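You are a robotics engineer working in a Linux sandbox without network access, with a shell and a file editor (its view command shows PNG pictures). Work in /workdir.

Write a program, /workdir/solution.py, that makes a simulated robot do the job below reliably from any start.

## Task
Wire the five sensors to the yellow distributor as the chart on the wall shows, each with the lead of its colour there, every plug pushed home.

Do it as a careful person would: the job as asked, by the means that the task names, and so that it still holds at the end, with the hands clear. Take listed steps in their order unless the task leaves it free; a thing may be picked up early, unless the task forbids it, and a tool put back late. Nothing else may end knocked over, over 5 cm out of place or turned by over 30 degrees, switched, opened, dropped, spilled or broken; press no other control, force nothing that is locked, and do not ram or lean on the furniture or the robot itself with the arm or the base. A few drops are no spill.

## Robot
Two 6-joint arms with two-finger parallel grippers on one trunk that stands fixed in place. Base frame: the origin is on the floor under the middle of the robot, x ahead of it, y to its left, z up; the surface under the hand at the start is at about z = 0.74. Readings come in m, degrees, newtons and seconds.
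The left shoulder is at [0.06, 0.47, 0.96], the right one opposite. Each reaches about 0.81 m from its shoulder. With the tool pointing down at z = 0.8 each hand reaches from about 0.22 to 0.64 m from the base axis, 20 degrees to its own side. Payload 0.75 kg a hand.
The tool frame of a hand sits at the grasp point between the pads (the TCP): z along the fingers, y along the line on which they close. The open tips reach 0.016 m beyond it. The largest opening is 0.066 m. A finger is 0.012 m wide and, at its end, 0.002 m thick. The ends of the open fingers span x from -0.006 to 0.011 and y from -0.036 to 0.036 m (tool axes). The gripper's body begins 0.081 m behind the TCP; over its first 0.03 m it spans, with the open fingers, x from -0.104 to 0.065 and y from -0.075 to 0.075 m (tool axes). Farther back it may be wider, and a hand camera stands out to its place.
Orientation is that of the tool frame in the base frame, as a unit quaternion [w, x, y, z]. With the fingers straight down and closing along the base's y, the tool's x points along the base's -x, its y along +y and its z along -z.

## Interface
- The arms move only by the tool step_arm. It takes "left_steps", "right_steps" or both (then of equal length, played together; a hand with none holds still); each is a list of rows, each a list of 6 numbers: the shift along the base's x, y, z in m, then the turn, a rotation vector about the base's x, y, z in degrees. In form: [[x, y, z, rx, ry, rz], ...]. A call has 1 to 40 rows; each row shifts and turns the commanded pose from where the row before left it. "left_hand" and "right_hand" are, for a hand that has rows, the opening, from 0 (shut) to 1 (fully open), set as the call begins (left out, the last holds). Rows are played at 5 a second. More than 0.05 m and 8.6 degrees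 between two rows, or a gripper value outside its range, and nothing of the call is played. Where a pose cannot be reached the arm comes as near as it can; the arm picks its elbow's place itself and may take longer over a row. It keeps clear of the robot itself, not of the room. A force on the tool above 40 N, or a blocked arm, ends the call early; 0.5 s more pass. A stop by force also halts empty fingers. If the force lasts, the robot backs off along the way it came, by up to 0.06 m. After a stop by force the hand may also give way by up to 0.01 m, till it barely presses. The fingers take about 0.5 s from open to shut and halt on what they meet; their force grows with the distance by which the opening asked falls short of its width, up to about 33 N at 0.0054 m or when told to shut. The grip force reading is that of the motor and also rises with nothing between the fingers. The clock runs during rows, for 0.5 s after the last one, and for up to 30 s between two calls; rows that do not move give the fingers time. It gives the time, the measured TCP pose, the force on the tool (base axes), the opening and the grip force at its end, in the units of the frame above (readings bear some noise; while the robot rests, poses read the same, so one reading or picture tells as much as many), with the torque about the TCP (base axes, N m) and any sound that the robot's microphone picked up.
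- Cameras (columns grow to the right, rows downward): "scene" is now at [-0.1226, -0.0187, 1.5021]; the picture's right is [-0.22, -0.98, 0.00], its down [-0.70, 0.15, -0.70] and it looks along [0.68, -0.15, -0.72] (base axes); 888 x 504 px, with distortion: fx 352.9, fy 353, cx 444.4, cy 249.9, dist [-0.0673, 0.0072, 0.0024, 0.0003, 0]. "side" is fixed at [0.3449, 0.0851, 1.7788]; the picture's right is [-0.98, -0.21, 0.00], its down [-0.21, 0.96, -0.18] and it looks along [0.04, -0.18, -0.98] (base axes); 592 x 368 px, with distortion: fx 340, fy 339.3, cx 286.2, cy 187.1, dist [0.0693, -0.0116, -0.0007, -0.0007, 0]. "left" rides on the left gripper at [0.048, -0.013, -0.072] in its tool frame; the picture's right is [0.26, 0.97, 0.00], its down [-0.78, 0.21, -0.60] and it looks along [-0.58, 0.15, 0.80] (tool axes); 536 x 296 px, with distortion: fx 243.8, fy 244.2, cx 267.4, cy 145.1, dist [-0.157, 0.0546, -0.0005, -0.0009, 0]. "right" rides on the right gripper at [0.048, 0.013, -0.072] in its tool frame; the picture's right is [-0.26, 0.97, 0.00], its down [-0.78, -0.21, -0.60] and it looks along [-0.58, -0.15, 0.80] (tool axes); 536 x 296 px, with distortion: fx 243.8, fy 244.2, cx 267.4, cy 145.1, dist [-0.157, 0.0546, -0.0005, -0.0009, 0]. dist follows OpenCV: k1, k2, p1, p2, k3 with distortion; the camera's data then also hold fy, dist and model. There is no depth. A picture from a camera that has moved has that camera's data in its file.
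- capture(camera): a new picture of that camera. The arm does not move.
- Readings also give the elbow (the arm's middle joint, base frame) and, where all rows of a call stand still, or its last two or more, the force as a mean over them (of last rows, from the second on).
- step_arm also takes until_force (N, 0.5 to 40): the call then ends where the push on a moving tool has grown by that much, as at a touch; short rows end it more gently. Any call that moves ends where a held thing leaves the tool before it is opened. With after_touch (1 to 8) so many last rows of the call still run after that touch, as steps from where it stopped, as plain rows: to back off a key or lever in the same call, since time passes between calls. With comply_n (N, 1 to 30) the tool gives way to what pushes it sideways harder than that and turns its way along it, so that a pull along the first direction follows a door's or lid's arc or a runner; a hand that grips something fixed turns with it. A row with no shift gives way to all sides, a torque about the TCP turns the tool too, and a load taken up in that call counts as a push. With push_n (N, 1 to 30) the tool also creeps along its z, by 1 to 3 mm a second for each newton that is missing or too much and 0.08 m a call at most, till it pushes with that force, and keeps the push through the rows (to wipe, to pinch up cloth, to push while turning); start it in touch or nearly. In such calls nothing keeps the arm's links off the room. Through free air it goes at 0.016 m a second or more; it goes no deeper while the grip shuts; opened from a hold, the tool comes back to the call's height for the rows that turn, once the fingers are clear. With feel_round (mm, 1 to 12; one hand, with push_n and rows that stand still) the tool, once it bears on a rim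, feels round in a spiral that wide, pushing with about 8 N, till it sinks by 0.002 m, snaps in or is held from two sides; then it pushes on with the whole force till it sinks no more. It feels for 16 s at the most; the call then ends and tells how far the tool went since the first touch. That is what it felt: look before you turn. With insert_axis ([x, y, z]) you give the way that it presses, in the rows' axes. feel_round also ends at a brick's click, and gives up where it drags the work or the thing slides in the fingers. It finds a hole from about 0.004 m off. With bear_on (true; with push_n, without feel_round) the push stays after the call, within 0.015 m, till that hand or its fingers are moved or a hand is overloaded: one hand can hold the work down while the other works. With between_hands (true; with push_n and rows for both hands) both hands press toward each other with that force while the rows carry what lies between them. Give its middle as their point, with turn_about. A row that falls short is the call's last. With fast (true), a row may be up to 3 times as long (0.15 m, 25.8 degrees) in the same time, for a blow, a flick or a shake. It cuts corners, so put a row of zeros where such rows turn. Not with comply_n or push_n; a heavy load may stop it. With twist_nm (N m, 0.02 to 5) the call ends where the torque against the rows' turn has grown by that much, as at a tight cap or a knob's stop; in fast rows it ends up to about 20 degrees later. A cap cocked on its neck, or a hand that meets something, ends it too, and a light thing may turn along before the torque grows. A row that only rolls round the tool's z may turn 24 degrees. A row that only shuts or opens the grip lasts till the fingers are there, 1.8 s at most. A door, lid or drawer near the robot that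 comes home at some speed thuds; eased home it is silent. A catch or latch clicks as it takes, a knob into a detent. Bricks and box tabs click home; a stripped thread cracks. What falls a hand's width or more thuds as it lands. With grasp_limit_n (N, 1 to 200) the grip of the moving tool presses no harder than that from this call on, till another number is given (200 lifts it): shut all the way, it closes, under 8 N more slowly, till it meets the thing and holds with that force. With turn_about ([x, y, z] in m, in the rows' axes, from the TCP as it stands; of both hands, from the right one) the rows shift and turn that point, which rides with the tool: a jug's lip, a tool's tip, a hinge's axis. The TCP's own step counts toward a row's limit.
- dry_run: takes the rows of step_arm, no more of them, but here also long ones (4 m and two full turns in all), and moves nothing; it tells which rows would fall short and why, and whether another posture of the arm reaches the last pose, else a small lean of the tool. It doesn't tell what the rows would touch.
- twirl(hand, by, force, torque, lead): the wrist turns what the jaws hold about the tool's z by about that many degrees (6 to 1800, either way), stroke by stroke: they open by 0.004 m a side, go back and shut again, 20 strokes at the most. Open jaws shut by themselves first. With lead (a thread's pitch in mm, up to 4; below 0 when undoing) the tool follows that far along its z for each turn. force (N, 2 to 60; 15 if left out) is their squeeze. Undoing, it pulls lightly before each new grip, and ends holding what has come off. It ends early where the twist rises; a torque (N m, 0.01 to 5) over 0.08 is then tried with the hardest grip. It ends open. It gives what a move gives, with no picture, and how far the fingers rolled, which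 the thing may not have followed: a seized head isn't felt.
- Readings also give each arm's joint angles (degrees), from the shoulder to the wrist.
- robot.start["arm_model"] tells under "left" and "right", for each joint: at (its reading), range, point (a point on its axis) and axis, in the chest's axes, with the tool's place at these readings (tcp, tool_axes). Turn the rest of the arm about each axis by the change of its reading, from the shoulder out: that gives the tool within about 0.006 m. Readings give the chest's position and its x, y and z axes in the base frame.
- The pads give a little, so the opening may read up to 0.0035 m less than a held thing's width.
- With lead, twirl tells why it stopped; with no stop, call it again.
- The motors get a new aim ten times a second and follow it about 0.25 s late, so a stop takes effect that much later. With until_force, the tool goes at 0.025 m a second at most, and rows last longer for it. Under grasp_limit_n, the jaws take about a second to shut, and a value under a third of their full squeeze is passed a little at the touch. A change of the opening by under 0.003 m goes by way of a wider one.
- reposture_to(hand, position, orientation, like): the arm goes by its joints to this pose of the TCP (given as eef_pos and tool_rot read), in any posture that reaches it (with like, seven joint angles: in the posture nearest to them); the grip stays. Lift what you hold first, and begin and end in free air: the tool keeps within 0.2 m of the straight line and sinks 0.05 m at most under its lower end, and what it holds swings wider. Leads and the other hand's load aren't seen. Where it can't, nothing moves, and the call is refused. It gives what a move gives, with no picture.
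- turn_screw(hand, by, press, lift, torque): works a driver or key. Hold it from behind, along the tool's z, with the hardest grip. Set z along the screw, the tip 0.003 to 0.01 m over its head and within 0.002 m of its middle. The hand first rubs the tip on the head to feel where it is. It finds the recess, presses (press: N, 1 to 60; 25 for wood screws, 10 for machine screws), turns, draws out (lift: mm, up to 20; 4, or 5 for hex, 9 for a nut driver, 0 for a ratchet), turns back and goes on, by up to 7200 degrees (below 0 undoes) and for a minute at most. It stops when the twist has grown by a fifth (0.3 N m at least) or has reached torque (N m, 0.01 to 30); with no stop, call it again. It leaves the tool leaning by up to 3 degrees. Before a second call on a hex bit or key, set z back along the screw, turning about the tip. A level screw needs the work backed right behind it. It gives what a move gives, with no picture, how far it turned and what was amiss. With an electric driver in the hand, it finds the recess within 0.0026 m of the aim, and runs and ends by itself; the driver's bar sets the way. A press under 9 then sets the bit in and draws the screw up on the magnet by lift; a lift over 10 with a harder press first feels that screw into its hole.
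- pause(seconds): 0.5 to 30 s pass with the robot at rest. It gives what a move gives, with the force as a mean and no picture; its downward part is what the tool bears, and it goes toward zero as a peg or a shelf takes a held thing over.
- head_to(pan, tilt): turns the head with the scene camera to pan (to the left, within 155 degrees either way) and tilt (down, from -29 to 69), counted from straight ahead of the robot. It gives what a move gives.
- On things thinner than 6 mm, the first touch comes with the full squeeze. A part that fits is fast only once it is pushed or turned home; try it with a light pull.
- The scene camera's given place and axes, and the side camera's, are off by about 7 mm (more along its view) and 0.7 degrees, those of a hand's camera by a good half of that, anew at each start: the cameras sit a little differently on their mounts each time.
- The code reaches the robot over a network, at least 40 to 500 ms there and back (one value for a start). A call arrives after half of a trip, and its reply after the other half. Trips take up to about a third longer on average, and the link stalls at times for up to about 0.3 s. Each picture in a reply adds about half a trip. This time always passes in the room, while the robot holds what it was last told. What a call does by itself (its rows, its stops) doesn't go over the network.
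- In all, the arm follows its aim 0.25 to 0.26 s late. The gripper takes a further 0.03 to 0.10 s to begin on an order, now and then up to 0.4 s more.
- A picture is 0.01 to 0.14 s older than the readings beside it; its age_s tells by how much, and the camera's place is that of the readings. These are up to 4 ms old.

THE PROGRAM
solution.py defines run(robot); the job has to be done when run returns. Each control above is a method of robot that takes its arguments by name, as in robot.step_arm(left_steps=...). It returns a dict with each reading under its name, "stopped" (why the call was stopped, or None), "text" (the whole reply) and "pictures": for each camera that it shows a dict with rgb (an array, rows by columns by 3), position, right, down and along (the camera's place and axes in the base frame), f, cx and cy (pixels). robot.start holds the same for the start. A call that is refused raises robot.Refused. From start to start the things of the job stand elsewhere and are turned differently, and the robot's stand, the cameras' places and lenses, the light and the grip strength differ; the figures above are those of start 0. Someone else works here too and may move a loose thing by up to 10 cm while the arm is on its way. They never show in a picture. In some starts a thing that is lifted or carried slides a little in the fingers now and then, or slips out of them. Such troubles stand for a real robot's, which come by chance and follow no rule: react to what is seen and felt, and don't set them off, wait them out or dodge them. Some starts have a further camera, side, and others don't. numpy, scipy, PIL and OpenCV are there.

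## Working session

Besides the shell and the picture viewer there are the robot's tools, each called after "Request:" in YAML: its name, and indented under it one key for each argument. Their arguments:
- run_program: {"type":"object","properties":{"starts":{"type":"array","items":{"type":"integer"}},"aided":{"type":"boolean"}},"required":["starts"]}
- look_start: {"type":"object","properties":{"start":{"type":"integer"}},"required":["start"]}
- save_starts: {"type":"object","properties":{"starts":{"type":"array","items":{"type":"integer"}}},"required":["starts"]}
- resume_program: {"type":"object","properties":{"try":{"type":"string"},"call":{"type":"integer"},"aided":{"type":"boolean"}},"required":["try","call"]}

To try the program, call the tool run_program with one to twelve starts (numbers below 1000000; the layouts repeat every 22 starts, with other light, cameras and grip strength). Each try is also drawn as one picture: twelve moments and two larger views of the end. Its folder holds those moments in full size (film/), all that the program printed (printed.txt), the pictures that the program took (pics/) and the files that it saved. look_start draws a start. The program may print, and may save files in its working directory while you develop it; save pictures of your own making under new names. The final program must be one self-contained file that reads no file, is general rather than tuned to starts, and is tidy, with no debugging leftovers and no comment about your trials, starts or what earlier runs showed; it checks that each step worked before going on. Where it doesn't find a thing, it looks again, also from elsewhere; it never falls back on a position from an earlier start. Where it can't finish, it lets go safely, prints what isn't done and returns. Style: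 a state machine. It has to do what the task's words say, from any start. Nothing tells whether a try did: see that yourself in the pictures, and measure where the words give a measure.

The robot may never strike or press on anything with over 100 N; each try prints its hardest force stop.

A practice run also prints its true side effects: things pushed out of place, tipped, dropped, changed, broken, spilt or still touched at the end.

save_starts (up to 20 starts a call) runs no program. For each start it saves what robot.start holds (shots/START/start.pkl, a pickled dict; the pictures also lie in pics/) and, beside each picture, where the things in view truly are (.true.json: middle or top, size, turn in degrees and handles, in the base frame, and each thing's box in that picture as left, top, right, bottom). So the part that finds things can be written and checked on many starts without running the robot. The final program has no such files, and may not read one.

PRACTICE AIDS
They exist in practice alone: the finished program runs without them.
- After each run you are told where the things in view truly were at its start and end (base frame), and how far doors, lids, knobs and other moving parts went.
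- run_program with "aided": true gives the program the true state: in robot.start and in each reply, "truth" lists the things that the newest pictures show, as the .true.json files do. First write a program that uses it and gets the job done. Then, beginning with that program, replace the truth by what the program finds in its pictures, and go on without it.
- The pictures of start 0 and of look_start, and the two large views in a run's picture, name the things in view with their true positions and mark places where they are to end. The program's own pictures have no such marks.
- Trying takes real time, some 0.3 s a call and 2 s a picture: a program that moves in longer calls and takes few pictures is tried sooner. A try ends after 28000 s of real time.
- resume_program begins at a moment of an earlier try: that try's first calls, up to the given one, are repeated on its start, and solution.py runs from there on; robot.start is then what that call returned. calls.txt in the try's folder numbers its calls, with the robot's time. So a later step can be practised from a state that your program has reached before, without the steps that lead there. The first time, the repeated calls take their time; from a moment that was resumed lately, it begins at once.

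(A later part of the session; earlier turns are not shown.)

```bash
cd /workdir; cat src/4_motion.py src/5_skills.py
```

```text
# ---------------------------------------------------------------- moving

def box_distance(points, boxes):
    """Distance from each point to the nearest of the boxes (low, high); negative inside."""
    nearest = np.full(points.shape[:-1], np.inf)
    for low, high in boxes:
        outside = np.maximum(np.array(low) - points, points - np.array(high))
        nearest = np.minimum(nearest, length(np.maximum(outside, 0)) + np.minimum(outside.max(-1), 0))
    return nearest


class Room:
    """What lies round the arms and what they have to keep clear of."""

    STAND = ((-1, -1, 0), (0.186, 1, 0.837))
    PLATE = ((-0.05, -0.162, TABLE_Z - 0.1), (0.146, 0.162, 0.749))

    def __init__(self, calibration, table_low, table_high):
        """The table's corners are counted from the panel."""
        self.calibration = calibration
        self.low, self.high = table_low, table_high
        self.plugged = {}

    def socket(self, socket):
        return self.calibration.from_panel(SOCKETS[socket])

    def table_corners(self):
        panel = self.calibration.values[:2]
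        return np.array([0.2, panel[1] + self.low[1] - 0.05]), panel + self.high + [0, 0.02]

    def fittings(self):
        """Boxes round the distributor, the sensors and the standing plugs, counted from the panel."""
        boxes = [((0.086, -0.104, TABLE_Z), (0.133, 0.104, SOCKETS[0, 2]))]
        boxes += [((-0.026, y - 0.018, TABLE_Z), (0.017, y + 0.018, z)) for _, y, z in SOCKETS[SENSORS]]
        return boxes + [(SOCKETS[k] - [0.006, 0.006, 0.02], SOCKETS[k] + [0.006, 0.006, 0.038]) for k in self.plugged]

    def distance(self, points):
        wall = self.high[0]
        walls = [((wall, -2, 0), (2, 2, 3)), ((wall - 0.02, -2, 1.08), (2, 2, 3)),
                 ((-2, -2, 0), (2, self.low[1] - 0.03, 0.83)), ((wall - 0.2, -2, 0), (2, self.low[1] - 0.05, 1.05))]
        near_panel = box_distance(self.calibration.to_panel(points), walls + self.fittings() + [self.PLATE])
        return np.minimum(np.minimum(near_panel, box_distance(points, [self.STAND])), points[..., 2] - TABLE_Z + 0.004)

    def off_plate(self, points):
        """Level distance from the panel's plate; negative over it."""
        return box_distance(self.calibration.to_panel(points) * [1, 1, 0] + (TABLE_Z - 0.05) * UP, [self.PLATE])

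    def table_space(self, points):
        """Distance from points on the table to its edges, the robot's stand and the panel."""
        local = self.calibration.to_panel(points)
        return np.min([points[..., 0] - self.STAND[1][0], self.high[0] - local[..., 0], self.high[1] - local[..., 1],
                       local[..., 1] - self.low[1], self.off_plate(points)], axis=0)

    def clearance(self, side, joints, opening):
        """Free space round the hand and forearm at each of these postures."""
        joints = np.nan_to_num(joints)
        centres, radii = arm_spheres(side, joints, opening)
        # The robot shuns its own stand by its readings, whatever their errors.
        as_read = arm_spheres(side, joints - self.calibration.joint_errors(side, joints), opening)[0]
        return (np.minimum(self.distance(centres), box_distance(as_read, [self.STAND])) - radii).min(-1)

    def tangle(self, side, joints, opening):
        """What share of the hand is among the cables of the finished leads at each of these postures."""
        leads = [(a, b) for a, b in product(self.plugged, repeat=2) if a < b and self.plugged[a] == self.plugged[b]]
        arches = [(spot - 0.03, spot + [0.03, 0.03, 0.095]) for ends in leads
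                  for spot in np.linspace(*SOCKETS[list(ends)], 4)]
        centres, radii = arm_spheres(side, np.nan_to_num(joints), opening)
        return np.clip((radii - box_distance(self.calibration.to_panel(centres), arches)) / 0.03, 0, 1).mean(-1)

    def plugs_in(self, view, colour, low, high):
        """The plugs of this colour that the picture shows lying within the rectangle, the likeliest first."""
        for box in self.fittings() + [((-0.05, -0.162, TABLE_Z), self.PLATE[1])] * (colour == "grey"):
            view.hide(self.calibration.from_panel(grid(*np.transpose(box))))
        table_low, table_high = self.table_corners()
        edge = np.array(self.STAND[1])
        shadow = edge[0] + (edge[0] - view.position[0]) * (edge[2] - LYING_Z) / max(view.position[2] - edge[2], 0.01)
        table_low[0] = max(table_low[0], shadow + 0.005)
        plugs = lying_plugs(view, colour, np.maximum(low[:2], table_low), np.minimum(high[:2], table_high))
        return [self.resting(view, plug) for plug in plugs]

    def traces(self, view, colour):
        """Where a picture from afar suggests plugs of this colour, or failing that its cable."""
        low, high = self.table_corners()
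        low = np.array([0.24, low[1]])
        plugs = self.plugs_in(view, colour, low, high)
        points = level_grid(low + [0.01, 0.08], high - [0.015, 0.05], LYING_Z, 0.002)
        amount = cv2.GaussianBlur(view.sample(points, surface_layers(view)[colour] * view.visible), (0, 0), 15)
        densest = points.reshape(-1, 3)[amount.argmax()]
        return [plug.at(GRIP_STATION) for plug in plugs[:2] if plug.score > 0.3] + [densest]

    def resting(self, view, plug):
        """Lifts the ends of a plug, taken to lie on the table, along the lines of sight where the plate is there."""
        ends = np.array([plug.at(0.012), plug.at(0.034)])
        lifted = ends + (view.position - ends) * (self.PLATE[1][2] - TABLE_Z) / (view.position[2] - LYING_Z)
        front, rear = np.where(self.off_plate(lifted)[:, None] < 0, lifted, ends)
        return Plug(front + 0.012 * unit(front - rear), unit(front - rear), plug.score)


class Arm:
    """One arm.  Poses and joint angles given to it and by it are true ones, corrected by the calibration."""

    def __init__(self, cell, side):
        self.cell, self.side = cell, side
        self.holding = False
        self.anchor = None

    def read(self, name):
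        return self.cell.readings[f"{self.side}_{name}"]

    def read_joints(self):
        sign = -1 if self.side == "left" else 1
        return np.radians(np.delete(self.read("joint angles"), 2) * [sign, 1, 1, sign, 1, sign])

    def errors(self, joints):
        return self.cell.calibration.joint_errors(self.side, joints)

    def joints(self):
        return self.read_joints() + self.errors(self.read_joints())

    def pose(self):
        tcp, axes, _ = forward(self.side, self.joints())
        return tcp + self.read("eef_pos") - forward(self.side, self.read_joints())[0], axes

    def play(self, rows, opening=None, **options):
        """Plays rows; tells whether they were stopped."""
        if opening is not None:
            options[f"{self.side}_hand"] = opening / FULL_OPENING
        parts = np.maximum(length(rows[:, :3]) / 0.048, length(rows[:, 3:]) / 8.4).astype(int) + 1
        rows = np.repeat(rows / parts[:, None], parts, axis=0)
        for first in range(0, len(rows), 40):
            options[f"{self.side}_steps"] = rows[first:first + 40].tolist()
            stopped = self.cell.call("step_arm", **options)["stopped"]
            if self.holding and self.read("width") < 0.007:
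                self.holding = False
                raise Setback(f"the plug slipped out of the {self.side} hand")
            if stopped:
                return True
        return False

    def hold(self, rows, opening=None, **options):
        return self.play(np.zeros((rows, 6)), opening, **options)

    def shift(self, offset, stride=0.02, **options):
        count = int(length(offset) / stride) + 1
        return self.play(np.tile(np.concatenate([offset / count, np.zeros(3)]), (count, 1)), **options)

    def rows(self, way, stride=0.035):
        return rows_along(self.side, way - self.errors(way), stride)

    def follow(self, way, stride=0.035, **options):
        if self.play(self.rows(way, stride), **options):
            raise Setback(f"the {self.side} arm was stopped on its way")

    def touch_down(self, reach, level=np.inf):
        """Goes down till the hand, or what it holds, bears on something; short of the level it presses harder first."""
        for force in (5, 5, 5, 8, 12):
            before = self.pose()[0][2]
            stopped = self.shift(-reach * UP, stride=0.004, until_force=force)
            height = self.pose()[0][2]
            if stopped and before - height < 0.002 and height < level:
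                return
            reach = 0.012 + max(height - level, 0)
        if not stopped:
            raise Setback(f"the {self.side} hand found nothing to rest on")

    def raised(self, joints, height, back=0.0):
        """The posture with the TCP as far toward this height, and back toward the robot, as the arm gets it."""
        tcp, axes, _ = forward(self.side, joints)
        trials = inverse(self.side, tcp + np.linspace(1, 0, 6)[:, None] * [-back, 0, max(height - tcp[2], 0)], axes)
        usable = (joint_room(trials) > -0.15) & (np.abs(trials - joints).max(-1) < 1.5)
        return trials[usable.argmax()] if usable.any() else joints

    def detours(self, start, goal, floor):
        """Postures to go through so that the hand rises to the floor's height before it crosses, plain ones first."""
        for height, back in grid([floor, floor + 0.05, floor - 0.04], [0.0, 0.05]):
            first, last = self.raised(start, height, back), self.raised(goal, height, back)
            yield first, last
            yield first, self.raised(sweep(self.side, first, last, 3)[1], height + 0.03, 0.05), last
        random = np.random.default_rng(0)
        for scatter in np.linspace(0.1, 0.6, 120):
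            first, last = (self.raised(joints, floor - random.uniform(0, 0.1), random.uniform(-0.03, 0.08))
                           for joints in (start, goal))
            middle = first + random.uniform(0.2, 0.8) * (last - first) + scatter * random.standard_normal(6)
            if joint_room(middle) > 0 and forward(self.side, middle)[0][2] > floor - 0.06:
                yield first, middle, last

    def free_ways(self, start, goal, floor):
        """Ways to the goal that are free and on which a lead that is plugged in at the anchor stays slack."""
        width, room = self.read("width"), self.cell.room
        at_ends = room.clearance(self.side, np.array([start, goal]), width)
        for stops in self.detours(start, goal, floor):
            stops = (start, *stops, goal)
            way = np.concatenate([sweep(self.side, a, b, 30) for a, b in zip(stops, stops[1:])])
            tcp = forward(self.side, way)[0]
            spans = np.zeros(2) if self.anchor is None else length(tcp - self.anchor)
            needed = np.min([ends - 0.003 + 0.1 * length(tcp - tcp[k]) for k, ends in zip((0, -1), at_ends)], axis=0)
            if (spans.max() < max(spans[0], spans[-1], 0.24) + 0.012
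                    and (room.clearance(self.side, way, width) > np.minimum(needed, 0.012)).all()):
                yield way

    def route(self, goal, floor, start=None):
        """The plainest free way to the goal, unless one of the next few brushes much less cable."""
        if not np.isfinite(goal).all():
            raise Setback(f"the pose is out of the {self.side} arm's reach")
        best, least = None, np.inf
        for way in islice(self.free_ways(self.joints() if start is None else start, goal, floor), 8):
            brushing = length(np.diff(way, axis=0)) @ self.cell.room.tangle(self.side, way[1:], self.read("width"))
            if brushing < 0.75 * least:
                best, least = way, brushing
            if least < 0.003:
                break
        if best is None:
            raise Setback(f"there is no free way for the {self.side} arm")
        return best

    def travel(self, goal, floor=0.95, stride=0.035, **options):
        """Goes to a posture by a free way; after a stop it tries once more, slowly."""
        if self.play(self.rows(self.route(goal, floor), stride), **options):
            self.follow(self.route(goal, floor), stride / 2, **options)

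    def rest_joints(self):
        return inverse(self.side, np.array([0.3, SHOULDER[self.side][1], 1.03]), tool_axes(0.0, 0.0))

    def rest(self):
        if np.abs(self.joints() - self.rest_joints()).max() > 0.1:
            self.travel(self.rest_joints())

    def settle(self, tcp, axes, tolerance, **options):
        """Comes down on a pose closely.

        Friction leaves each joint behind its aim, but always by the same amount when it arrives from the same side.
        So the arm backs up and comes down again with its aim corrected, until it is there.
        """
        goal = inverse(self.side, tcp, axes)
        rise = inverse(self.side, tcp + 0.012 * UP, axes) - goal
        if not np.isfinite(rise).all() or np.abs(goal - self.joints()).max() > 1.2:
            raise Setback(f"the pose is out of the {self.side} arm's reach")
        above = goal + np.copysign(np.maximum(np.abs(rise), np.radians([0.9, 0.6, 0.8, 1.5, 1.5, 1.5])), rise)
        for attempt in range(4):
            here, turn = self.pose()
            if attempt and length(here - tcp) < tolerance and np.abs(turn - axes).max() < 0.02:
                break
            now = self.joints()
            stops = np.concatenate([np.linspace(now, above, int(length(tcp - here) / 0.015) + 2),
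                                    np.linspace(above, goal, 4)[1:]])
            rows = rows_between(*forward(self.side, stops - self.errors(stops))[:2])
            rows[0, :3] -= here - forward(self.side, now)[0]
            if self.play(np.concatenate([rows, np.zeros((1, 6))]), **options):
                raise Setback(f"the {self.side} hand met something")

    def mount(self, view):
        """Where the readings put the camera of this picture, in the tool's axes."""
        tcp, axes, _ = forward(self.side, self.read_joints())
        return (view.position - tcp) @ axes, axes.T @ view.axes

    def look(self):
        """A picture from the hand's camera, with the camera's true place."""
        view = View(self.cell.call("capture", camera=self.side)["pictures"][self.side])
        view.mount = self.mount(view)
        view.position, view.axes = self.cell.calibration.camera(self.side, self.read_joints(), view.mount)
        hide_fingers(view, *self.pose(), self.read("width"))
        return view

    def viewpoints(self, target, distances, tilts, aim):
        """Free postures from which the camera sees the target along the aim (tool axes): joints, tilts, distances."""
        options = grid(np.radians(np.arange(-180, 180, 15)), np.radians(tilts), distances)
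        axes = tool_axes(options[:, 0], options[:, 1])
        mirror = np.array([1, -1 if self.side == "left" else 1, 1])
        in_tool = mirror * ([0.048, 0.013, -0.072] + options[:, 2:] * unit(np.array(aim)))
        tcp = target - turned(axes, in_tool)
        joints = inverse(self.side, tcp, axes)
        usable = np.flatnonzero((joint_room(joints) > 0.02) & (tcp[:, 2] > TABLE_Z + 0.05))
< truncated lines 275-413 >
...lean)
        station = GRIP_STATION + 0.004 * (np.sin(SLANT) - abs(np.sin(self.lean)))
        finger_end = plugs.at(station) + 0.006 * (abs(np.sin(self.lean)) - 1) * UP
        return finger_end - axes @ FINGER_END, axes

    def joints(self, plugs, height=0.0):
        tcp, axes = self.pose(plugs)
        return inverse(self.arm.side, tcp + height * UP, axes)

    def ease(self, plugs):
        """How comfortably the arm can grip there and lift again, up to 1; negative where it can't."""
        joints = np.stack([self.joints(plugs), self.joints(plugs, 0.05)])
        ease = np.array(np.minimum(joint_room(joints).min(0) / 0.25, 1))
        reached = ease > -0.5
        space = self.arm.cell.room.clearance(self.arm.side, joints[:, reached], GRIP_OPENING).min(0)
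        ease[reached] = np.minimum(ease[reached], (space - 0.001) / 0.008)
        return ease.clip(-1, 1)

    def blocked(self, plug):
        """Whether a finger would come down on the panel's plate while the plug lies lower."""
        tcp, axes = self.pose(plug)
        ends = tcp + (FINGER_END + grid([-0.005, 0.005], [-GRIP_OPENING / 2, GRIP_OPENING / 2], [0])) @ axes.T
        return plug.at(GRIP_STATION)[2] < LYING_Z + 0.005 and self.arm.cell.room.off_plate(ends).min() < 0.002

    def squared(self):
        return replace(self, skew=0.0)

    def aim(self):
        """Where a plug that lies flat is in the tool's axes when the fingers are about to shut."""
        plug = Plug(np.zeros(3), heading(0.0))
        return plug.to_tool(*self.squared().pose(plug))

    def hold(self):
        """Where the plug is held: the squeeze draws it a little deeper between the fingers."""
        aim = self.aim()
        return Plug(aim.tip + 0.0025 * (UP @ self.squared().pose(Plug(np.zeros(3), heading(0.0)))[1]), aim.direction)


def upright_axes(held, azimuth):
    """Tool axes, facing the azimuth, in which the held plug points straight down."""
    axes = tool_axes(0.0, np.arctan2(held.direction[0], held.direction[2]))
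    roll = Rotation.from_rotvec(np.cross(axes @ held.direction, -UP)).as_matrix()
    return rot_z(azimuth) @ roll @ axes


def insertion_options(arm, held, socket):
    """Azimuths from which the arm could push the held plug into the socket, and the ease of each."""
    room = arm.cell.room
    azimuths = np.radians(np.arange(-130, 131, 5))
    axes = upright_axes(held, azimuths)
    seated = room.socket(socket) - SEAT_DEPTH * UP - axes @ held.tip
    tcps = [seated - back * axes[..., 2] for back in (0.0, 0.02, 0.045)] + [seated + 0.04 * UP]
    joints = inverse(arm.side, np.stack(tcps), axes)
    space = room.clearance(arm.side, joints[:3], 0.016).min(0)
    return azimuths, np.minimum(np.minimum(joint_room(joints).min(0) / 0.35, (space + 0.003) / 0.016), 1)


def insertion_tangle(arm, held, socket, azimuths):
    """How much the hand would be among other cables when it has pushed the plug in from each azimuth."""
    room, axes = arm.cell.room, upright_axes(held, azimuths)
    seated = inverse(arm.side, room.socket(socket) - SEAT_DEPTH * UP - axes @ held.tip, axes)
    return room.tangle(arm.side, seated, NARROW_OPENING)


def plug_near(cell, view, colour, expected, within):
    """The plug of this colour that the picture shows near the expected one."""
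    middle = expected.at(GRIP_STATION)
    found = cell.room.plugs_in(view, colour, middle - within - 0.025, middle + within + 0.025)
    guesses = [expected] + [plug for plug in found[:2] if length(plug.at(GRIP_STATION) - middle) < within]
    plugs = [fit_lying(view, guess) for guess in guesses]
    layers = surface_layers(view)
    tints = [colour_score(view, layers, colour, plug.tip[None], plug.direction[None])[0] for plug in plugs]
    print("near", [(round(float(plug.score), 2), round(float(tint), 2)) for plug, tint in zip(plugs, tints)])
    best = np.argmax([plug.score + 2 * tint for plug, tint in zip(plugs, tints)])
    if tints[best] < 0.15:
        raise Setback(f"the {colour} plug is not where it was expected")
    return plugs[best]


def approach_plug(grip, colour, plug):
    """Brings the open fingers just over the plug, guided by the hand's camera; gives the plug as seen last."""
    arm = grip.arm
    for _ in range(3):
        nearby = length((arm.pose()[0] - plug.tip)[:2]) < 0.07
        arm.travel(grip.joints(plug, 0.03), floor=0.79 if nearby else 0.91, opening=0.042)
        before, plug = plug, plug_near(arm.cell, arm.look(), colour, plug, 0.06)
        if grip.ease(plug) < -0.4:
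            raise Setback(f"the {colour} plug lies awkwardly for this grip")
        if length(plug.tip - before.tip) < 0.02:
            break
    tcp, axes = grip.pose(plug)
    arm.settle(tcp + 0.008 * UP, axes, 0.002, opening=GRIP_OPENING)
    return plug


def shut_on_plug(grip, colour, plug):
    """Sets the fingers down beside the plug, checks by sight and shuts them; gives the plug's place in the hand."""
    arm, aim = grip.arm, grip.aim()
    for last in (False, True):
        arm.touch_down(0.026)
        plug = plug_near(arm.cell, arm.look(), colour, plug, 0.03)
        seen = plug.to_tool(*arm.pose())
        error = seen.at(GRIP_STATION) - aim.at(GRIP_STATION)
        along, above = error @ aim.direction, -(arm.pose()[1] @ error)[2]
        askew = abs(np.arcsin(seen.direction[1]))
        print("grip error", np.array([along, error[1], above]) * 1e3, np.degrees(askew), np.degrees(plug.direction[2]))
        if (np.abs([along, error[1], max(above, 0)]) < ([0.007] * 3 if last else [0.0035, 0.007, 0.005])).all() and askew < 0.7:
            break
        if last:
            raise Setback(f"the fingers don't get round the {colour} plug")
        arm.shift(0.015 * UP, stride=0.005)
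        tcp, axes = grip.pose(plug)
        arm.settle(tcp + 0.012 * UP, axes, 0.002)
    arm.hold(4, opening=0.0)
    print("width", arm.read("width"))
    if not 0.009 < arm.read("width") < 0.013:
        raise Setback(f"the fingers missed the {colour} plug")
    arm.holding = True
    direction = unit(seen.direction * [1, 0, 1])
    return Plug(grip.hold().at(GRIP_STATION) + (GRIP_STATION + along) * direction, direction)


def held_plug(arm, view, held):
    """Where the plug sits in the fingers now, allowing that it has slid or turned since it was held so."""
    tcp, axes = arm.pose()
    closing = axes[:, 1]
    expected = held.from_tool(tcp, axes)

    def fit(guess, doubt):
        ray = unit(guess.at(GRIP_STATION) - view.position)
        return fit_plug(view, guess, [doubt * guess.direction, doubt * ray, 0.0007 * closing],
                        [40 * doubt * closing, 0.015 * np.cross(closing, guess.direction)])

    def moved(slide, pivot):
        direction = Rotation.from_rotvec(pivot * closing).apply(expected.direction)
        return Plug(expected.at(GRIP_STATION) + (GRIP_STATION + slide) * direction, direction)

    fits = [fit(moved(slide, 0.0), 0.004) for slide in (0.0, -0.007, 0.007)]
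    if max(plug.score for plug in fits) < 1.4:
        fits += [fit(moved(slide, pivot), 0.004) for slide, pivot in grid([-0.012, 0.0], [-0.95, -0.5, 0.5])]
    return fit(max(fits, key=lambda plug: plug.score - 4 * length(plug.tip - expected.tip)), 0.002).to_tool(tcp, axes)


def stands_out(held):
    """How far the held plug's tip is beyond the fingers, along the plug."""
    return (held.tip - FINGER_END) @ held.direction


def seen_mouths(view, sockets):
    """Where the picture shows the mouths of the sockets, by how much they are all off, and which show as empty."""
    steps = 0.001 * grid(np.arange(-8, 9), np.arange(-8, 9), [0])
    scores = ring_score(view, sockets[:, None] + steps) - 10 * length(steps)
    centres, scores = centre_rings(view, sockets + steps[scores.argmax(1)])
    shown = (scores > 0.45) & (length(sockets - view.position) < 0.34)
    rays = unit(centres - view.position)
    across = np.eye(3) - rays[:, :, None] * rays[:, None]
    errors = 0.003 * length(sockets - view.position)
    shift = np.zeros(3)
    for tolerance in (0.004, 0.0015, 0.0007):
        misses = length(turned(across, centres - sockets - shift))
        weighted = across * (shown / (1 + (misses / tolerance) ** 2) ** 2 / errors ** 2)[:, None, None]
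        prior = np.diag(np.array([0.003, 0.003, 0.0015]) ** -2)
        shift = np.linalg.solve(weighted.sum(0) + prior, turned(weighted, centres - sockets).sum(0))
    return centres, shift, shown & (misses < 0.0015)


def clear_mouths(view, room):
    """The mouths, as this picture shows them, of those sockets in which it would show a plug well."""
    sockets = room.socket(slice(None))
    mouths, _, shown = seen_mouths(view, sockets)
    shown &= view.sees(mouths[:, None] + np.linspace(0, 0.03, 4)[:, None] * UP).all(1)
    print("mouths", np.flatnonzero(shown), length(sockets - view.position)[shown] * 100)
    return {socket: mouths[socket] for socket in np.flatnonzero(shown & (length(sockets - view.position) < 0.3))}


def look_unchanged(before, now, sockets):
    """Which sockets look the same in two pictures that were taken from one place."""
    def change(points):
        first, second = (np.log(view.sample(points, cv2.GaussianBlur(view.image, (0, 0), 0.7)) + 20)
                         for view in (before, now))
        return second - first

    exposure = np.median(change(level_grid(sockets.min(0) - 0.03, sockets.max(0) + 0.03, 0.76, 0.004)), axis=(0, 1))
    over_sockets = sockets[:, None] + grid([0.0], np.linspace(-0.004, 0.004, 5), np.linspace(0.0, 0.024, 7))
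    return length(change(over_sockets) - exposure).mean(1) < 0.17


def is_home(looks, presses):
    """Whether these pairs of a view and the mouth in it show a plug all the way in; each press allows a little more."""
    if not looks:
        return presses > 0
    height, clearness = standing_height(looks)
    emptiness = max(centre_rings(view, mouth[None], [0.0004])[1][0] for view, mouth in looks)
    print("   standing", looks[0][1][:2], len(looks), height * 1e3, clearness, emptiness)
    return emptiness < 0.5 and clearness > 1.1 - 0.1 * presses and height < 0.0011 + 0.0004 * presses


def line_up(arm, held, socket, azimuth):
    """Looks at the plug and its socket together from just over it; gives the plug's place in the hand and the mouth."""
    sockets = arm.cell.room.socket(slice(None))
    mouth = sockets[socket]
    for height in (0.01, 0.0075):
        axes = upright_axes(held, azimuth)
        arm.settle(mouth + height * UP - axes @ held.tip, axes, 0.002)
        view = arm.look()
        before, held = held, held_plug(arm, view, held)
        _, shift, shown = seen_mouths(view, sockets)
        print("low look", shift * 1e3, np.flatnonzero(shown), (held.tip - before.tip) * 1e3, held.score)
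        mouth = sockets[socket] + shift
        if shown[socket] and length(held.tip - before.tip) < 0.003:
            break
    return held, mouth


def push_home(arm, start):
    """Lowers the held plug into the socket, feels for the hole and pushes; tells whether the plug went in.

    The start is the TCP at which the plug's tip is at the socket's mouth.
    """
    sounds, first = arm.cell.sounds, len(arm.cell.sounds)

    def depth():
        offset = start - arm.pose()[0]
        print("  depth", -offset * 1e3, arm.read("contact_force"))
        return offset[2] if length(offset[:2]) < 0.007 else -np.inf

    def snapped():
        return sounds[first:][-1:] == ["snap"]

    arm.shift(-0.016 * UP, stride=0.003, until_force=5)
    if depth() < 0.003:
        arm.hold(3, push_n=8, feel_round=4, insert_axis=DOWNWARD)
    else:
        arm.hold(3, push_n=18, feel_round=2, insert_axis=DOWNWARD)
    if depth() < 0.0025:
        return False
    arm.hold(6, push_n=16, insert_axis=DOWNWARD)
    if not snapped():
        arm.hold(8, push_n=26, insert_axis=DOWNWARD)
    return depth() > (SEAT_DEPTH / 2 if snapped() else SEAT_DEPTH - 0.002)


def grip_standing(grip, socket, azimuth):
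    """Takes a plug that stands in its socket, centred on it by sight; gives its place in the hand, or None."""
    arm, held = grip.arm, grip.hold()
    axes = upright_axes(held, azimuth)
    seated = Plug(arm.cell.room.socket(socket) - PIN_END * UP, -UP)
    tcp = arm.cell.room.socket(socket) - SEAT_DEPTH * UP - axes @ held.tip
    arm.travel(inverse(arm.side, tcp - 0.13 * axes[:, 2], axes), opening=NARROW_OPENING)
    arm.follow(sweep(arm.side, arm.joints(), inverse(arm.side, tcp - 0.04 * axes[:, 2], axes)), stride=0.02)
    arm.settle(tcp - 0.012 * axes[:, 2], axes, 0.003)
    closing = axes[:, 1]
    seen = fit_plug(arm.look(), seated, [0.0015 * closing, 0.003 * UP], [0.04 * np.cross(closing, UP)], PIN_END)
    aside = (seen.at(GRIP_STATION) - seated.at(GRIP_STATION)) @ closing
    print("standing seen", aside * 1e3, (seen.tip - seated.tip) * 1e3, seen.score)
    if seen.score > 1.1 and abs(aside) < 0.003:
        tcp = tcp + aside * closing
    arm.settle(tcp, axes, 0.001)
    print("standing grip", (arm.pose()[0] - tcp) * 1e3)
    arm.hold(4, opening=0.0)
    print("width", arm.read("width"))
    arm.holding = 0.009 < arm.read("width") < 0.016
    return held if arm.holding else None


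def let_go(arm, retreat, opening=GRIP_OPENING):
    arm.holding, arm.anchor = False, None
    arm.hold(3, opening=opening, grasp_limit_n=FULL_GRIP)
    arm.shift(retreat, stride=0.012)


def back_off(arm):
    """Lets go of a standing plug and draws the hand far back along its fingers, so that any cable slides off it."""
    let_go(arm, 0.008 * UP - 0.03 * arm.pose()[1][:, 2], NARROW_OPENING)
    tcp, axes = arm.pose()
    way = inverse(arm.side, tcp - np.linspace(0, 0.17, 18)[:, None] * axes[:, 2], axes)
    smooth = np.abs(np.diff(way, axis=0, prepend=way[:1])).max(-1) < 0.3
    free = np.logical_and.accumulate(smooth & (joint_room(way) > -0.12))
    if free.sum() > 2:
        arm.follow(way[free], stride=0.018)


def lay_flat(grip, place, floor):
    """Takes the held plug to a place on the table and sets it down with an eased grip, in which it turns flat."""
    tcp, axes = grip.pose(place)
    grip.arm.travel(grip.joints(place, 0.04), floor=floor, stride=0.025)
    grip.arm.settle(tcp + 0.02 * UP, axes, 0.005)
    grip.arm.hold(2, grasp_limit_n=EASED_GRIP)
    print("eased", grip.arm.read("width"), grip.arm.read("gripper_force"))
    grip.arm.touch_down(0.034, tcp[2] + 0.001)


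def trail(arm, start, goal):
    """Lifts a loose lead so that it hangs from the start posture, sets its free plug down and goes on to the goal."""
    tcp, axes, _ = forward(arm.side, start)
    arm.travel(start, floor=tcp[2] + 0.08, stride=0.025)
    arm.hold(6)
    onward = (forward(arm.side, goal)[0] - tcp) * [1, 1, 0]
    touched = inverse(arm.side, tcp - 0.05 * UP + 0.05 * onward, axes)
    if not np.isfinite(touched).all():
        raise Setback("the way down is out of reach")
    way = arm.route(goal, 0.0, start=touched)
    arm.follow(np.concatenate([sweep(arm.side, arm.joints(), touched), way]), stride=0.018)
```

Request:
resume_program:
  try: "018_start15"
  call: 90
  aided: true

```text
start 15: the program ran to its end; ended at 355 s after 102 calls; force stops 0; side effects: wp blue lead b is still touched; picture: runs/019_start15/film.png
truly, at the start (base frame, m): yellow lead middle [0.305, -0.29, 0.743]; yellow plug middle [0.222, -0.231, 0.746], turned -103.0 degrees; yellow plug middle [0.212, -0.276, 0.746], turned -103.0 degrees; blue lead middle [0.383, 0.236, 0.743]; blue plug middle [0.283, 0.234, 0.746], turned -76.0 degrees; blue plug middle [0.294, 0.19, 0.746], turned -76.0 degrees; orange lead middle [0.304, 0.1, 0.743]; orange plug middle [0.21, 0.128, 0.746], turned -96.0 degrees; orange plug middle [0.205, 0.082, 0.746], turned -96.0 degrees; grey lead middle [0.404, -0.459, 0.743]; grey plug middle [0.317, -0.41, 0.746], turned -107.0 degrees; grey plug middle [0.304, -0.454, 0.746], turned -107.0 degrees; black lead middle [0.428, 0.337, 0.743]; black plug middle [0.331, 0.356, 0.746], turned -88.0 degrees; black plug middle [0.332, 0.311, 0.746], turned -88.0 degrees
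truly, at the end (base frame, m): yellow lead middle [0.305, -0.29, 0.743]; yellow plug middle [0.222, -0.231, 0.746], turned -103.0 degrees; yellow plug middle [0.212, -0.276, 0.746], turned -103.0 degrees; blue lead middle [0.395, 0.0, 0.803]; blue plug middle [0.416, 0.129, 0.748], turned 174.0 degrees; blue plug middle [0.318, -0.027, 0.813], turned -120.0 degrees; orange lead middle [0.304, 0.1, 0.743]; orange plug middle [0.21, 0.128, 0.746], turned -96.0 degrees; orange plug middle [0.205, 0.082, 0.746], turned -96.0 degrees; grey lead middle [0.404, -0.459, 0.743]; grey plug middle [0.317, -0.41, 0.746], turned -107.0 degrees; grey plug middle [0.304, -0.454, 0.746], turned -107.0 degrees; black lead middle [0.428, 0.337, 0.743]; black plug middle [0.331, 0.356, 0.746], turned -88.0 degrees; black plug middle [0.332, 0.311, 0.746], turned -88.0 degrees; nozzle shaft middle [0.181, -0.815, 0.777], turned -90.0 degrees
```

Request:
resume_program:
  try: "018_start14"
  call: 88
  aided: true

```text
start 14: the program ran to its end; ended at 245 s after 42 calls; force stops 1, the hardest at 40 N; side effects: wp blue lead b is still touched; picture: runs/020_start14/film.png
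truly, at the start (base frame, m): yellow lead middle [0.368, -0.369, 0.743]; yellow plug middle [0.272, -0.329, 0.746], turned -84.0 degrees; yellow plug middle [0.277, -0.375, 0.746], turned -84.0 degrees; blue lead middle [0.352, 0.082, 0.745]; blue plug middle [0.256, 0.057, 0.746], turned -59.0 degrees; blue plug middle [0.279, 0.017, 0.746], turned -59.0 degrees; orange lead middle [0.435, 0.119, 0.743]; orange plug middle [0.337, 0.099, 0.746], turned -66.0 degrees; orange plug middle [0.356, 0.058, 0.746], turned -66.0 degrees; grey lead middle [0.567, -0.543, 0.743]; grey plug middle [0.469, -0.524, 0.746], turned -88.0 degrees; grey plug middle [0.47, -0.57, 0.746], turned -88.0 degrees; black lead middle [0.554, 0.195, 0.743]; black plug middle [0.461, 0.23, 0.746], turned -98.0 degrees; black plug middle [0.455, 0.185, 0.746], turned -98.0 degrees
truly, at the end (base frame, m): yellow lead middle [0.368, -0.369, 0.743]; yellow plug middle [0.272, -0.329, 0.746], turned -84.0 degrees; yellow plug middle [0.277, -0.375, 0.746], turned -84.0 degrees; blue lead middle [0.448, -0.119, 0.782]; blue plug middle [0.353, -0.06, 0.747], turned -118.0 degrees; blue plug middle [0.414, -0.123, 0.792], turned -130.0 degrees; orange lead middle [0.435, 0.119, 0.743]; orange plug middle [0.337, 0.099, 0.746], turned -65.0 degrees; orange plug middle [0.356, 0.058, 0.746], turned -66.0 degrees; grey lead middle [0.567, -0.543, 0.743]; grey plug middle [0.469, -0.524, 0.746], turned -88.0 degrees; grey plug middle [0.47, -0.57, 0.746], turned -88.0 degrees; black lead middle [0.554, 0.195, 0.743]; black plug middle [0.461, 0.23, 0.746], turned -98.0 degrees; black plug middle [0.455, 0.185, 0.746], turned -98.0 degrees
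truly, parts that move: door turns from 0 (shut) to 100 (open) degrees: 0 at the start, 0 to 0 on the way, 0 at the end
CRASH
```

Request:
resume_program:
  try: "018_start2"
  call: 93
  aided: true

```text
start 2: the program ran to its end; ended at 429 s after 118 calls; force stops 0; side effects: wp blue lead a is still touched; picture: runs/021_start2/film.png
truly, at the start (base frame, m): yellow lead middle [0.31, -0.335, 0.746]; yellow plug middle [0.229, -0.271, 0.746], turned -99.0 degrees; yellow plug middle [0.222, -0.316, 0.746], turned -99.0 degrees; blue lead middle [0.455, 0.129, 0.743]; blue plug middle [0.36, 0.162, 0.746], turned -96.0 degrees; blue plug middle [0.355, 0.117, 0.746], turned -96.0 degrees; orange lead middle [0.49, 0.004, 0.743]; orange plug middle [0.419, 0.062, 0.746], turned -130.0 degrees; orange plug middle [0.39, 0.026, 0.746], turned -130.0 degrees; grey lead middle [0.329, -0.406, 0.743]; grey plug middle [0.232, -0.431, 0.746], turned -63.0 degrees; grey plug middle [0.254, -0.472, 0.746], turned -63.0 degrees; black lead middle [0.326, 0.1, 0.743]; black plug middle [0.229, 0.12, 0.746], turned -89.0 degrees; black plug middle [0.23, 0.074, 0.746], turned -89.0 degrees
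truly, at the end (base frame, m): yellow lead middle [0.31, -0.335, 0.746]; yellow plug middle [0.229, -0.271, 0.746], turned -99.0 degrees; yellow plug middle [0.222, -0.316, 0.746], turned -99.0 degrees; blue lead middle [0.377, -0.167, 0.795]; blue plug middle [0.366, -0.124, 0.79], turned -125.0 degrees; blue plug middle [0.314, -0.085, 0.749], turned -141.0 degrees; orange lead middle [0.49, 0.004, 0.743]; orange plug middle [0.419, 0.062, 0.746], turned -130.0 degrees; orange plug middle [0.39, 0.026, 0.746], turned -130.0 degrees; grey lead middle [0.329, -0.406, 0.743]; grey plug middle [0.232, -0.431, 0.746], turned -63.0 degrees; grey plug middle [0.254, -0.472, 0.746], turned -63.0 degrees; black lead middle [0.326, 0.099, 0.743]; black plug middle [0.229, 0.12, 0.746], turned -89.0 degrees; black plug middle [0.23, 0.074, 0.746], turned -89.0 degrees
truly, parts that move: door turns from 0 (shut) to 100 (open) degrees: 0 at the start, 0 to 0 on the way, 0 at the end
```

```bash
cd /workdir; sed -n 270,390p src/4_motion.py; sed -n 1,30p src/5_skills.py; cat src/6_plan.py
```

```text
        mirror = np.array([1, -1 if self.side == "left" else 1, 1])
        in_tool = mirror * ([0.048, 0.013, -0.072] + options[:, 2:] * unit(np.array(aim)))
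        tcp = target - turned(axes, in_tool)
        joints = inverse(self.side, tcp, axes)
        usable = np.flatnonzero((joint_room(joints) > 0.02) & (tcp[:, 2] > TABLE_Z + 0.05))
        usable = usable[self.cell.room.clearance(self.side, joints[usable], FULL_OPENING) > 0.025]
        return joints[usable], options[usable, 1], options[usable, 2]


class Cell:
    """The robot with what it knows of its surroundings."""

    def __init__(self, robot):
        self.robot = robot
        self.readings = robot.start
        self.arms = {side: Arm(self, side) for side in SIDES}
        self.calibration = Calibration(np.zeros(2), 0.0)
        self.room = None
        self.sounds = []

    def call(self, name, **arguments):
        try:
            reply = getattr(self.robot, name)(**arguments)
        except self.robot.Refused as refusal:
            raise Setback(f"{name} was refused: {refusal}") from refusal
        if "left_eef_pos" in reply:
            self.readings = reply
        self.sounds += [sound for sound in ("snap", "pop") if sound in str(reply.get("heard"))]
        return reply

    def use(self, arm):
        """Gets the other arm out of the way."""
        for other in self.arms.values():
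            if other is not arm:
                other.rest()

    def scene(self, pan, tilt):
        """A picture from the head, moved by the error with which the head first saw the panel."""
        self.call("head_to", pan=pan, tilt=tilt)
        view = View(self.call("capture", camera="scene")["pictures"]["scene"])
        view.position[:2] += (self.calibration.values - self.calibration.guess)[:2]
        return view

    def overview(self):
        """A picture of the table from the head, with both arms out of the way."""
        self.use(None)
        return self.scene(-6, 48)

    def look_from(self, arm, joints):
        self.use(arm)
        arm.travel(joints, opening=FULL_OPENING)
        arm.hold(1)
        return arm.look()

    def look_down(self, spot, tilt):
        """A picture of a spot on the table from the hand that gets there most easily with about this tilt, or None."""
        options = []
        for arm in self.arms.values():
            joints, tilts, distances = arm.viewpoints(spot, [0.22, 0.27], range(-40, 41, 16), (-0.44, -0.13, 0.89))
            costs = (2 * np.abs(tilts - tilt) + 0.4 * length(joints - arm.joints()) - 2 * distances
                     + 30 * self.room.tangle(arm.side, joints, FULL_OPENING))
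            options += zip(costs, [arm] * len(costs), joints)
        return self.look_from(*min(options, key=lambda option: option[0])[1:]) if options else None

    def lookouts(self):
        """Arms and postures for oblique pictures of both rows of sockets, with the hand over the cables to come."""
        wanted = [(SOCKETS[PORTS].mean(0), bearing, 0.91) for bearing in (-0.5, 0.0, 0.5)]
        wanted += [(SOCKETS[k], bearing, 0.86) for k in (7, 9) for bearing in (-0.35, 0.35)]
        chosen = []
        for place, bearing, lowest in wanted:
            spot, options = self.calibration.from_panel(place + 0.012 * UP), []
            for arm in self.arms.values():
                joints, tilts, distances = arm.viewpoints(spot, np.arange(0.18, 0.3, 0.015), [18, 24, 30, 36],
                                                          (-0.31, -0.09, 0.95))
                tcp, axes, _ = forward(arm.side, joints)
                costs = (3 * length(unit(axes[..., 2] * [1, 1, 0]) - heading(bearing)) - np.sin(tilts + 0.3) / distances
                         + 60 * np.maximum(lowest - tcp[:, 2], 0) - np.minimum(joint_room(joints), 0.3))
                options += zip(costs, [arm] * len(costs), joints)
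            chosen += [min(options, key=lambda option: option[0])[1:]] if options else []
        return sorted(chosen, key=lambda lookout: lookout[0].side)

    def survey(self):
        """Finds the panel and the table; gives the wiring on the chart."""
        for arm in self.arms.values():
            arm.follow(sweep(arm.side, arm.joints(), arm.rest_joints()), opening=FULL_OPENING)
        for pan, tilt in ((-6, 46), (-6, 36), (10, 50), (-22, 50), (0, 58)):
            view = self.scene(pan, tilt)
            distributor = find_distributor(view)
            if distributor is None:
                continue
            middle, along = distributor
            yaw = np.arctan2(-along[0], along[1])
            panel_at = middle - 0.1 * heading(yaw)
            low, high = find_table(view, panel_at)
            wiring = read_chart(view, high[0], panel_at[1])
            if wiring:
                self.calibration = Calibration(panel_at, yaw)
                self.room = Room(self.calibration, low - panel_at[:2], high - panel_at[:2])
                return wiring
        raise Setback("the distributor or the chart can't be seen")

    def calibrate(self, arm):
        """Looks at the sockets from postures that differ as much as they can, until enough pictures agree."""
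        middle = self.calibration.from_panel(np.array([0.055, 0.0, 0.775]))
        joints, tilts, _ = arm.viewpoints(middle, [0.19, 0.24, 0.3], [-35, -15, 5, 20, 35, 50], (-0.36, -0.1, 0.93))
        chosen = [np.argmin(np.abs(tilts) + 0.2 * length(joints - arm.joints()))]
        weighted = joints * [1.5, 1.5, 1.5, 1, 1.5, 0.6]
        while len(chosen) < min(14, len(joints)):
            chosen.append(length(weighted[:, None] - weighted[chosen]).min(1).argmax())
        for batch in (chosen[:1], chosen[1:8], chosen[8:]):
            while batch and self.calibration.agreeing(arm.side) < 7:
                nearest = min(batch, key=lambda k: length(joints[k] - arm.joints()))
                batch.remove(nearest)
                arm.travel(joints[nearest], floor=0.88)
                arm.hold(1)
                view = arm.look()
                rings = find_rings(view, self.calibration.from_panel(SOCKETS))
                self.calibration.add(Sighting(arm.side, arm.read_joints(), view.mount, rings))
        arm.rest()
        if self.calibration.agreeing(arm.side) < 5:
            raise Setback(f"the {arm.side} camera doesn't find the sockets")


# ---------------------------------------------------------------- handling plugs

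SLANT = np.radians(42)
FINGER_END = np.array([0.0, 0.0, 0.016])
GRIP_OPENING, NARROW_OPENING = 0.026, 0.02
SEAT_DEPTH = 0.0107
EASED_GRIP, FULL_GRIP = 4, 200
DOWNWARD = [0, 0, -1]


@dataclass
class Grip:
    """A way to take a lying plug: the fingers lean toward its tip; the camera is on the tip's side unless flipped."""
    arm: Arm
    lean: float = SLANT
    flipped: bool = False
    skew: float = 0.0

    def pose(self, plugs):
        yaw = np.arctan2(plugs.direction[..., 1], plugs.direction[..., 0]) + self.skew
        axes = tool_axes(yaw, self.lean) if self.flipped else tool_axes(yaw + np.pi, -self.lean)
        station = GRIP_STATION + 0.004 * (np.sin(SLANT) - abs(np.sin(self.lean)))
        finger_end = plugs.at(station) + 0.006 * (abs(np.sin(self.lean)) - 1) * UP
        return finger_end - axes @ FINGER_END, axes

    def joints(self, plugs, height=0.0):
        tcp, axes = self.pose(plugs)
        return inverse(self.arm.side, tcp + height * UP, axes)


# ---------------------------------------------------------------- choosing places and grips

class Planner:
    """Judges grips and places for one lead, from a picture of the table.  Each setback adds chance to its choices."""

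    def __init__(self, cell, view, colour, setbacks):
        self.cell, self.room, self.view = cell, cell.room, view
        layers = surface_layers(view)
        self.clutter = cv2.GaussianBlur((1 - layers["table"] - layers[colour]).clip(0, 1) * view.visible, (0, 0), 1.0)
        self.setbacks, self.used = setbacks, []
        self.random = np.random.default_rng(setbacks)

    def chance(self, *shape):
        return min(0.12 * self.setbacks, 0.5) * self.random.standard_normal(shape)

    def use(self, place):
        """Notes that a plug is laid here, so that the next choice differs if this doesn't help."""
        self.used.append(place.at(GRIP_STATION))
        self.setbacks += 1

    def best(self, places):
        """The best of the scored places, or None if there are none."""
        return places[(places.score + self.chance(len(places.score))).argmax()] if len(places.score) else None

    def inserters(self, socket):
        """The arms that can push a plug into the socket, with their ease."""
        eases = {arm: insertion_options(arm, Grip(arm).hold(), socket)[1].max() for arm in self.cell.arms.values()}
        return {arm: ease for arm, ease in eases.items() if ease > min(0.25, max(eases.values()) - 0.01)}

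    def places(self, middles, yaws):
        """Plugs lying at these points, scored by the bare table round them."""
        directions = heading(yaws)
        middles = np.c_[middles[:, :2], np.full(len(middles), LYING_Z)]
        places = Plug(middles + GRIP_STATION * directions, directions)
        space = np.min([self.room.table_space(places.at(station)) for station in (0.0, PLUG_LENGTH)], axis=0)
        around = middles[:, None] + 0.0075 * grid(np.arange(-3, 4), np.arange(-3, 4), [0])
        untidiness = np.minimum(4 * self.view.sample(around, self.clutter).mean(-1), 1)
        worn = sum(length(middles - spot) < 0.04 for spot in self.used)
        places.score = 40 * np.minimum(space - 0.025, 0) - 1.2 * untidiness - 0.7 * worn
        return places

    def table_places(self, anchor):
        """Places all over the table, or within the reach of a lead that is plugged in at the anchor."""
        low, high = self.room.table_corners()
        step, turn = (0.03, 20) if anchor is None else (0.015, 15)
        options = grid(np.arange(0.225, high[0], step), np.arange(low[1], high[1], step), np.radians(range(0, 360, turn)))
        usable = self.room.table_space(options) > 0.02
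        if anchor is not None:
            usable &= length(options[:, :2] - self.room.socket(anchor)[:2]) < 0.21
        return self.places(options[usable], options[usable, 2])

    @staticmethod
    def strain(places, point):
        """How much cable it takes from each plug to the point, and by what angle it bends on the way."""
        offset = (point - places.at(PLUG_LENGTH)) * [1, 1, 0]
        bend = np.arccos(np.clip(-(unit(offset) * places.direction).sum(-1), -1, 1))
        return length(offset) + 0.03 * (bend - np.sin(bend)), bend

    def prospects(self, places, socket):
        """How well plugs that come to lie about so could be taken to the socket."""
        return np.max([worth * np.mean([Grip(arm, lean, skew=skew).ease(places) for skew in (-0.3, 0.3)], axis=0)
                       + min(ease, 0.6) for arm, ease in self.inserters(socket).items()
                       for lean, worth in ((SLANT, 2.0), (0.44, 1.3), (0.09, 1.3))], axis=0)

    def landings(self, first, second):
        """Where the free plug could be laid on the way to the first socket, scored for its own way to the second."""
        yaws, radii = grid(np.radians(range(0, 360, 8)), [0.12, 0.15, 0.175]).T
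        places = self.places(self.room.socket(first) + radii[:, None] * heading(yaws), yaws)
        from_edge = places.at(GRIP_STATION)[:, 0] - self.room.STAND[1][0]
        places.score += self.prospects(places, second) + 3 * radii + 30 * np.minimum(from_edge - 0.075, 0)
        return places

    def first_merit(self, first, second, seen_at):
        """The prospects of a loose lead if it goes into this socket first; better if it needn't change hands."""
        ease = max(min(ease, 0.6) + 0.8 * (length(seen_at - SHOULDER[arm.side]) < 0.62)
                   for arm, ease in self.inserters(first).items())
        return ease + self.landings(first, second).score.max() + self.chance()

    def hanging(self, arm, spots, axes, hang):
        """Postures from which the free plug hangs just over the spots, and whether they are free."""
        joints = inverse(arm.side, spots + 0.02 * UP - hang, axes)
        return joints, np.minimum(joint_room(joints), self.room.clearance(arm.side, joints, 0.012) - 0.015) > 0

    def landing(self, arm, held, azimuth, first, second):
        """The best landing for the free plug and the posture from which to let it down."""
        places = self.landings(first, second)
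        turns = np.radians([0, -25, 25, -50, 50])[:, None]
        joints, free = self.hanging(arm, places.at(-0.015), upright_axes(held, azimuth + turns),
                                    0.04 * heading(azimuth + turns) - 0.28 * UP)
        if not free.any():
            raise Setback("there is no place for the free plug")
        merits = places.score + self.chance(len(places.score)) - 0.3 * np.abs(turns) - 99 * ~free
        turn, place = np.unravel_index(merits.argmax(), merits.shape)
        return places[place], joints[turn, place]

    def reachable(self, places, grip, joints):
        """Those places that the grip can reach, scored also by its ease and by how far the joints have to turn."""
        ease = grip.ease(places)
        places = places[ease > 0.1]
        there = grip.joints(places)
        places.score += (ease[ease > 0.1] - 0.15 * np.abs(there - joints).max(-1)
                         - 4 * self.room.tangle(grip.arm.side, there, GRIP_OPENING))
        return places

    def reseating_place(self, arm, joints, anchor, rest):
        """Where the arm can lay its plug and take it again at a slant; the lead's other end is at the rest."""
        places = self.reachable(self.table_places(anchor), Grip(arm), joints)
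        needed, bend = self.strain(places, rest)
        places.score -= 0.4 * bend + (3 if anchor is None else 15) * np.maximum(needed - 0.15, 0)
        return self.best(places if anchor is None else places[needed < 0.205])

    def handing_place(self, grip, joints, anchor, socket):
        """Where the grip can leave its plug for a better grip."""
        places = self.table_places(anchor)
        if anchor is None:
            behind = places.at(0.25)
            tcp, axes = grip.pose(places)
            free = self.hanging(grip.arm, behind, axes, -0.055 * places.direction - 0.325 * UP)[1]
            over_plate = self.room.off_plate(behind) < 0.02
            places.score += free + np.where(over_plate, -0.5, 30 * np.minimum(self.room.table_space(behind) - 0.02, 0))
        else:
            needed, bend = self.strain(places, self.room.socket(anchor))
            places.score -= bend
            places = places[(needed < 0.165) & (bend < 0.9)]
        places = self.reachable(places, grip, joints)
        places = places[np.argsort(-places.score)[:500]]
        prospects = self.prospects(places, socket)
        places.score += 1.5 * prospects
        return self.best(places[prospects > 0.4])

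    def standing_grip(self, socket, leans):
        """The grip, with one of these leans, and the azimuth for taking the plug that stands in the socket."""
        options = []
        for arm, lean in product(self.cell.arms.values(), leans):
            held = Grip(arm, lean).hold()
            azimuths, ease = insertion_options(arm, held, socket)
            merits = (np.minimum(ease, 0.7) + 0.6 * lean - 0.2 * np.abs(azimuths) + self.chance(len(ease))
                      - 1.5 * insertion_tangle(arm, held, socket, azimuths))
            options.append((merits.max(), Grip(arm, lean), azimuths[merits.argmax()]))
        return max(options, key=lambda option: option[0])[1:]

    def grips(self, plugs, socket):
        """Possible grips as (plug, grip, what has to follow), the best first."""
        inserters, options = self.inserters(socket), []
        for plug, arm, flipped, lean, skew in product(plugs, self.cell.arms.values(), (False, True),
                                                      (SLANT, 0.44, 0.09, -0.35, -0.66), (0, -0.25, 0.25, -0.48, 0.48)):
            grip = Grip(arm, lean, flipped, skew)
            ease = grip.ease(plug)
            if ease > 0.05:
                suits = arm in inserters and not flipped and lean > 0
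                then, worth = ("carry", 2.4) if suits and lean == SLANT else ("reseat", 1.4) if suits else ("hand on", 0)
                merit = worth + min(ease, 0.8) + suits * min(inserters.get(arm, 0), 0.6) + 2 * plug.score
                merit -= 1.8 * abs(skew) + 0.4 * abs(lean - 0.5) + 2 * grip.blocked(plug)
                merit -= 5 * self.room.tangle(arm.side, grip.joints(plug), GRIP_OPENING)
                options.append((merit + self.chance(), plug, grip, then))
        return [option[1:] for option in sorted(options, key=lambda option: -option[0])]
```

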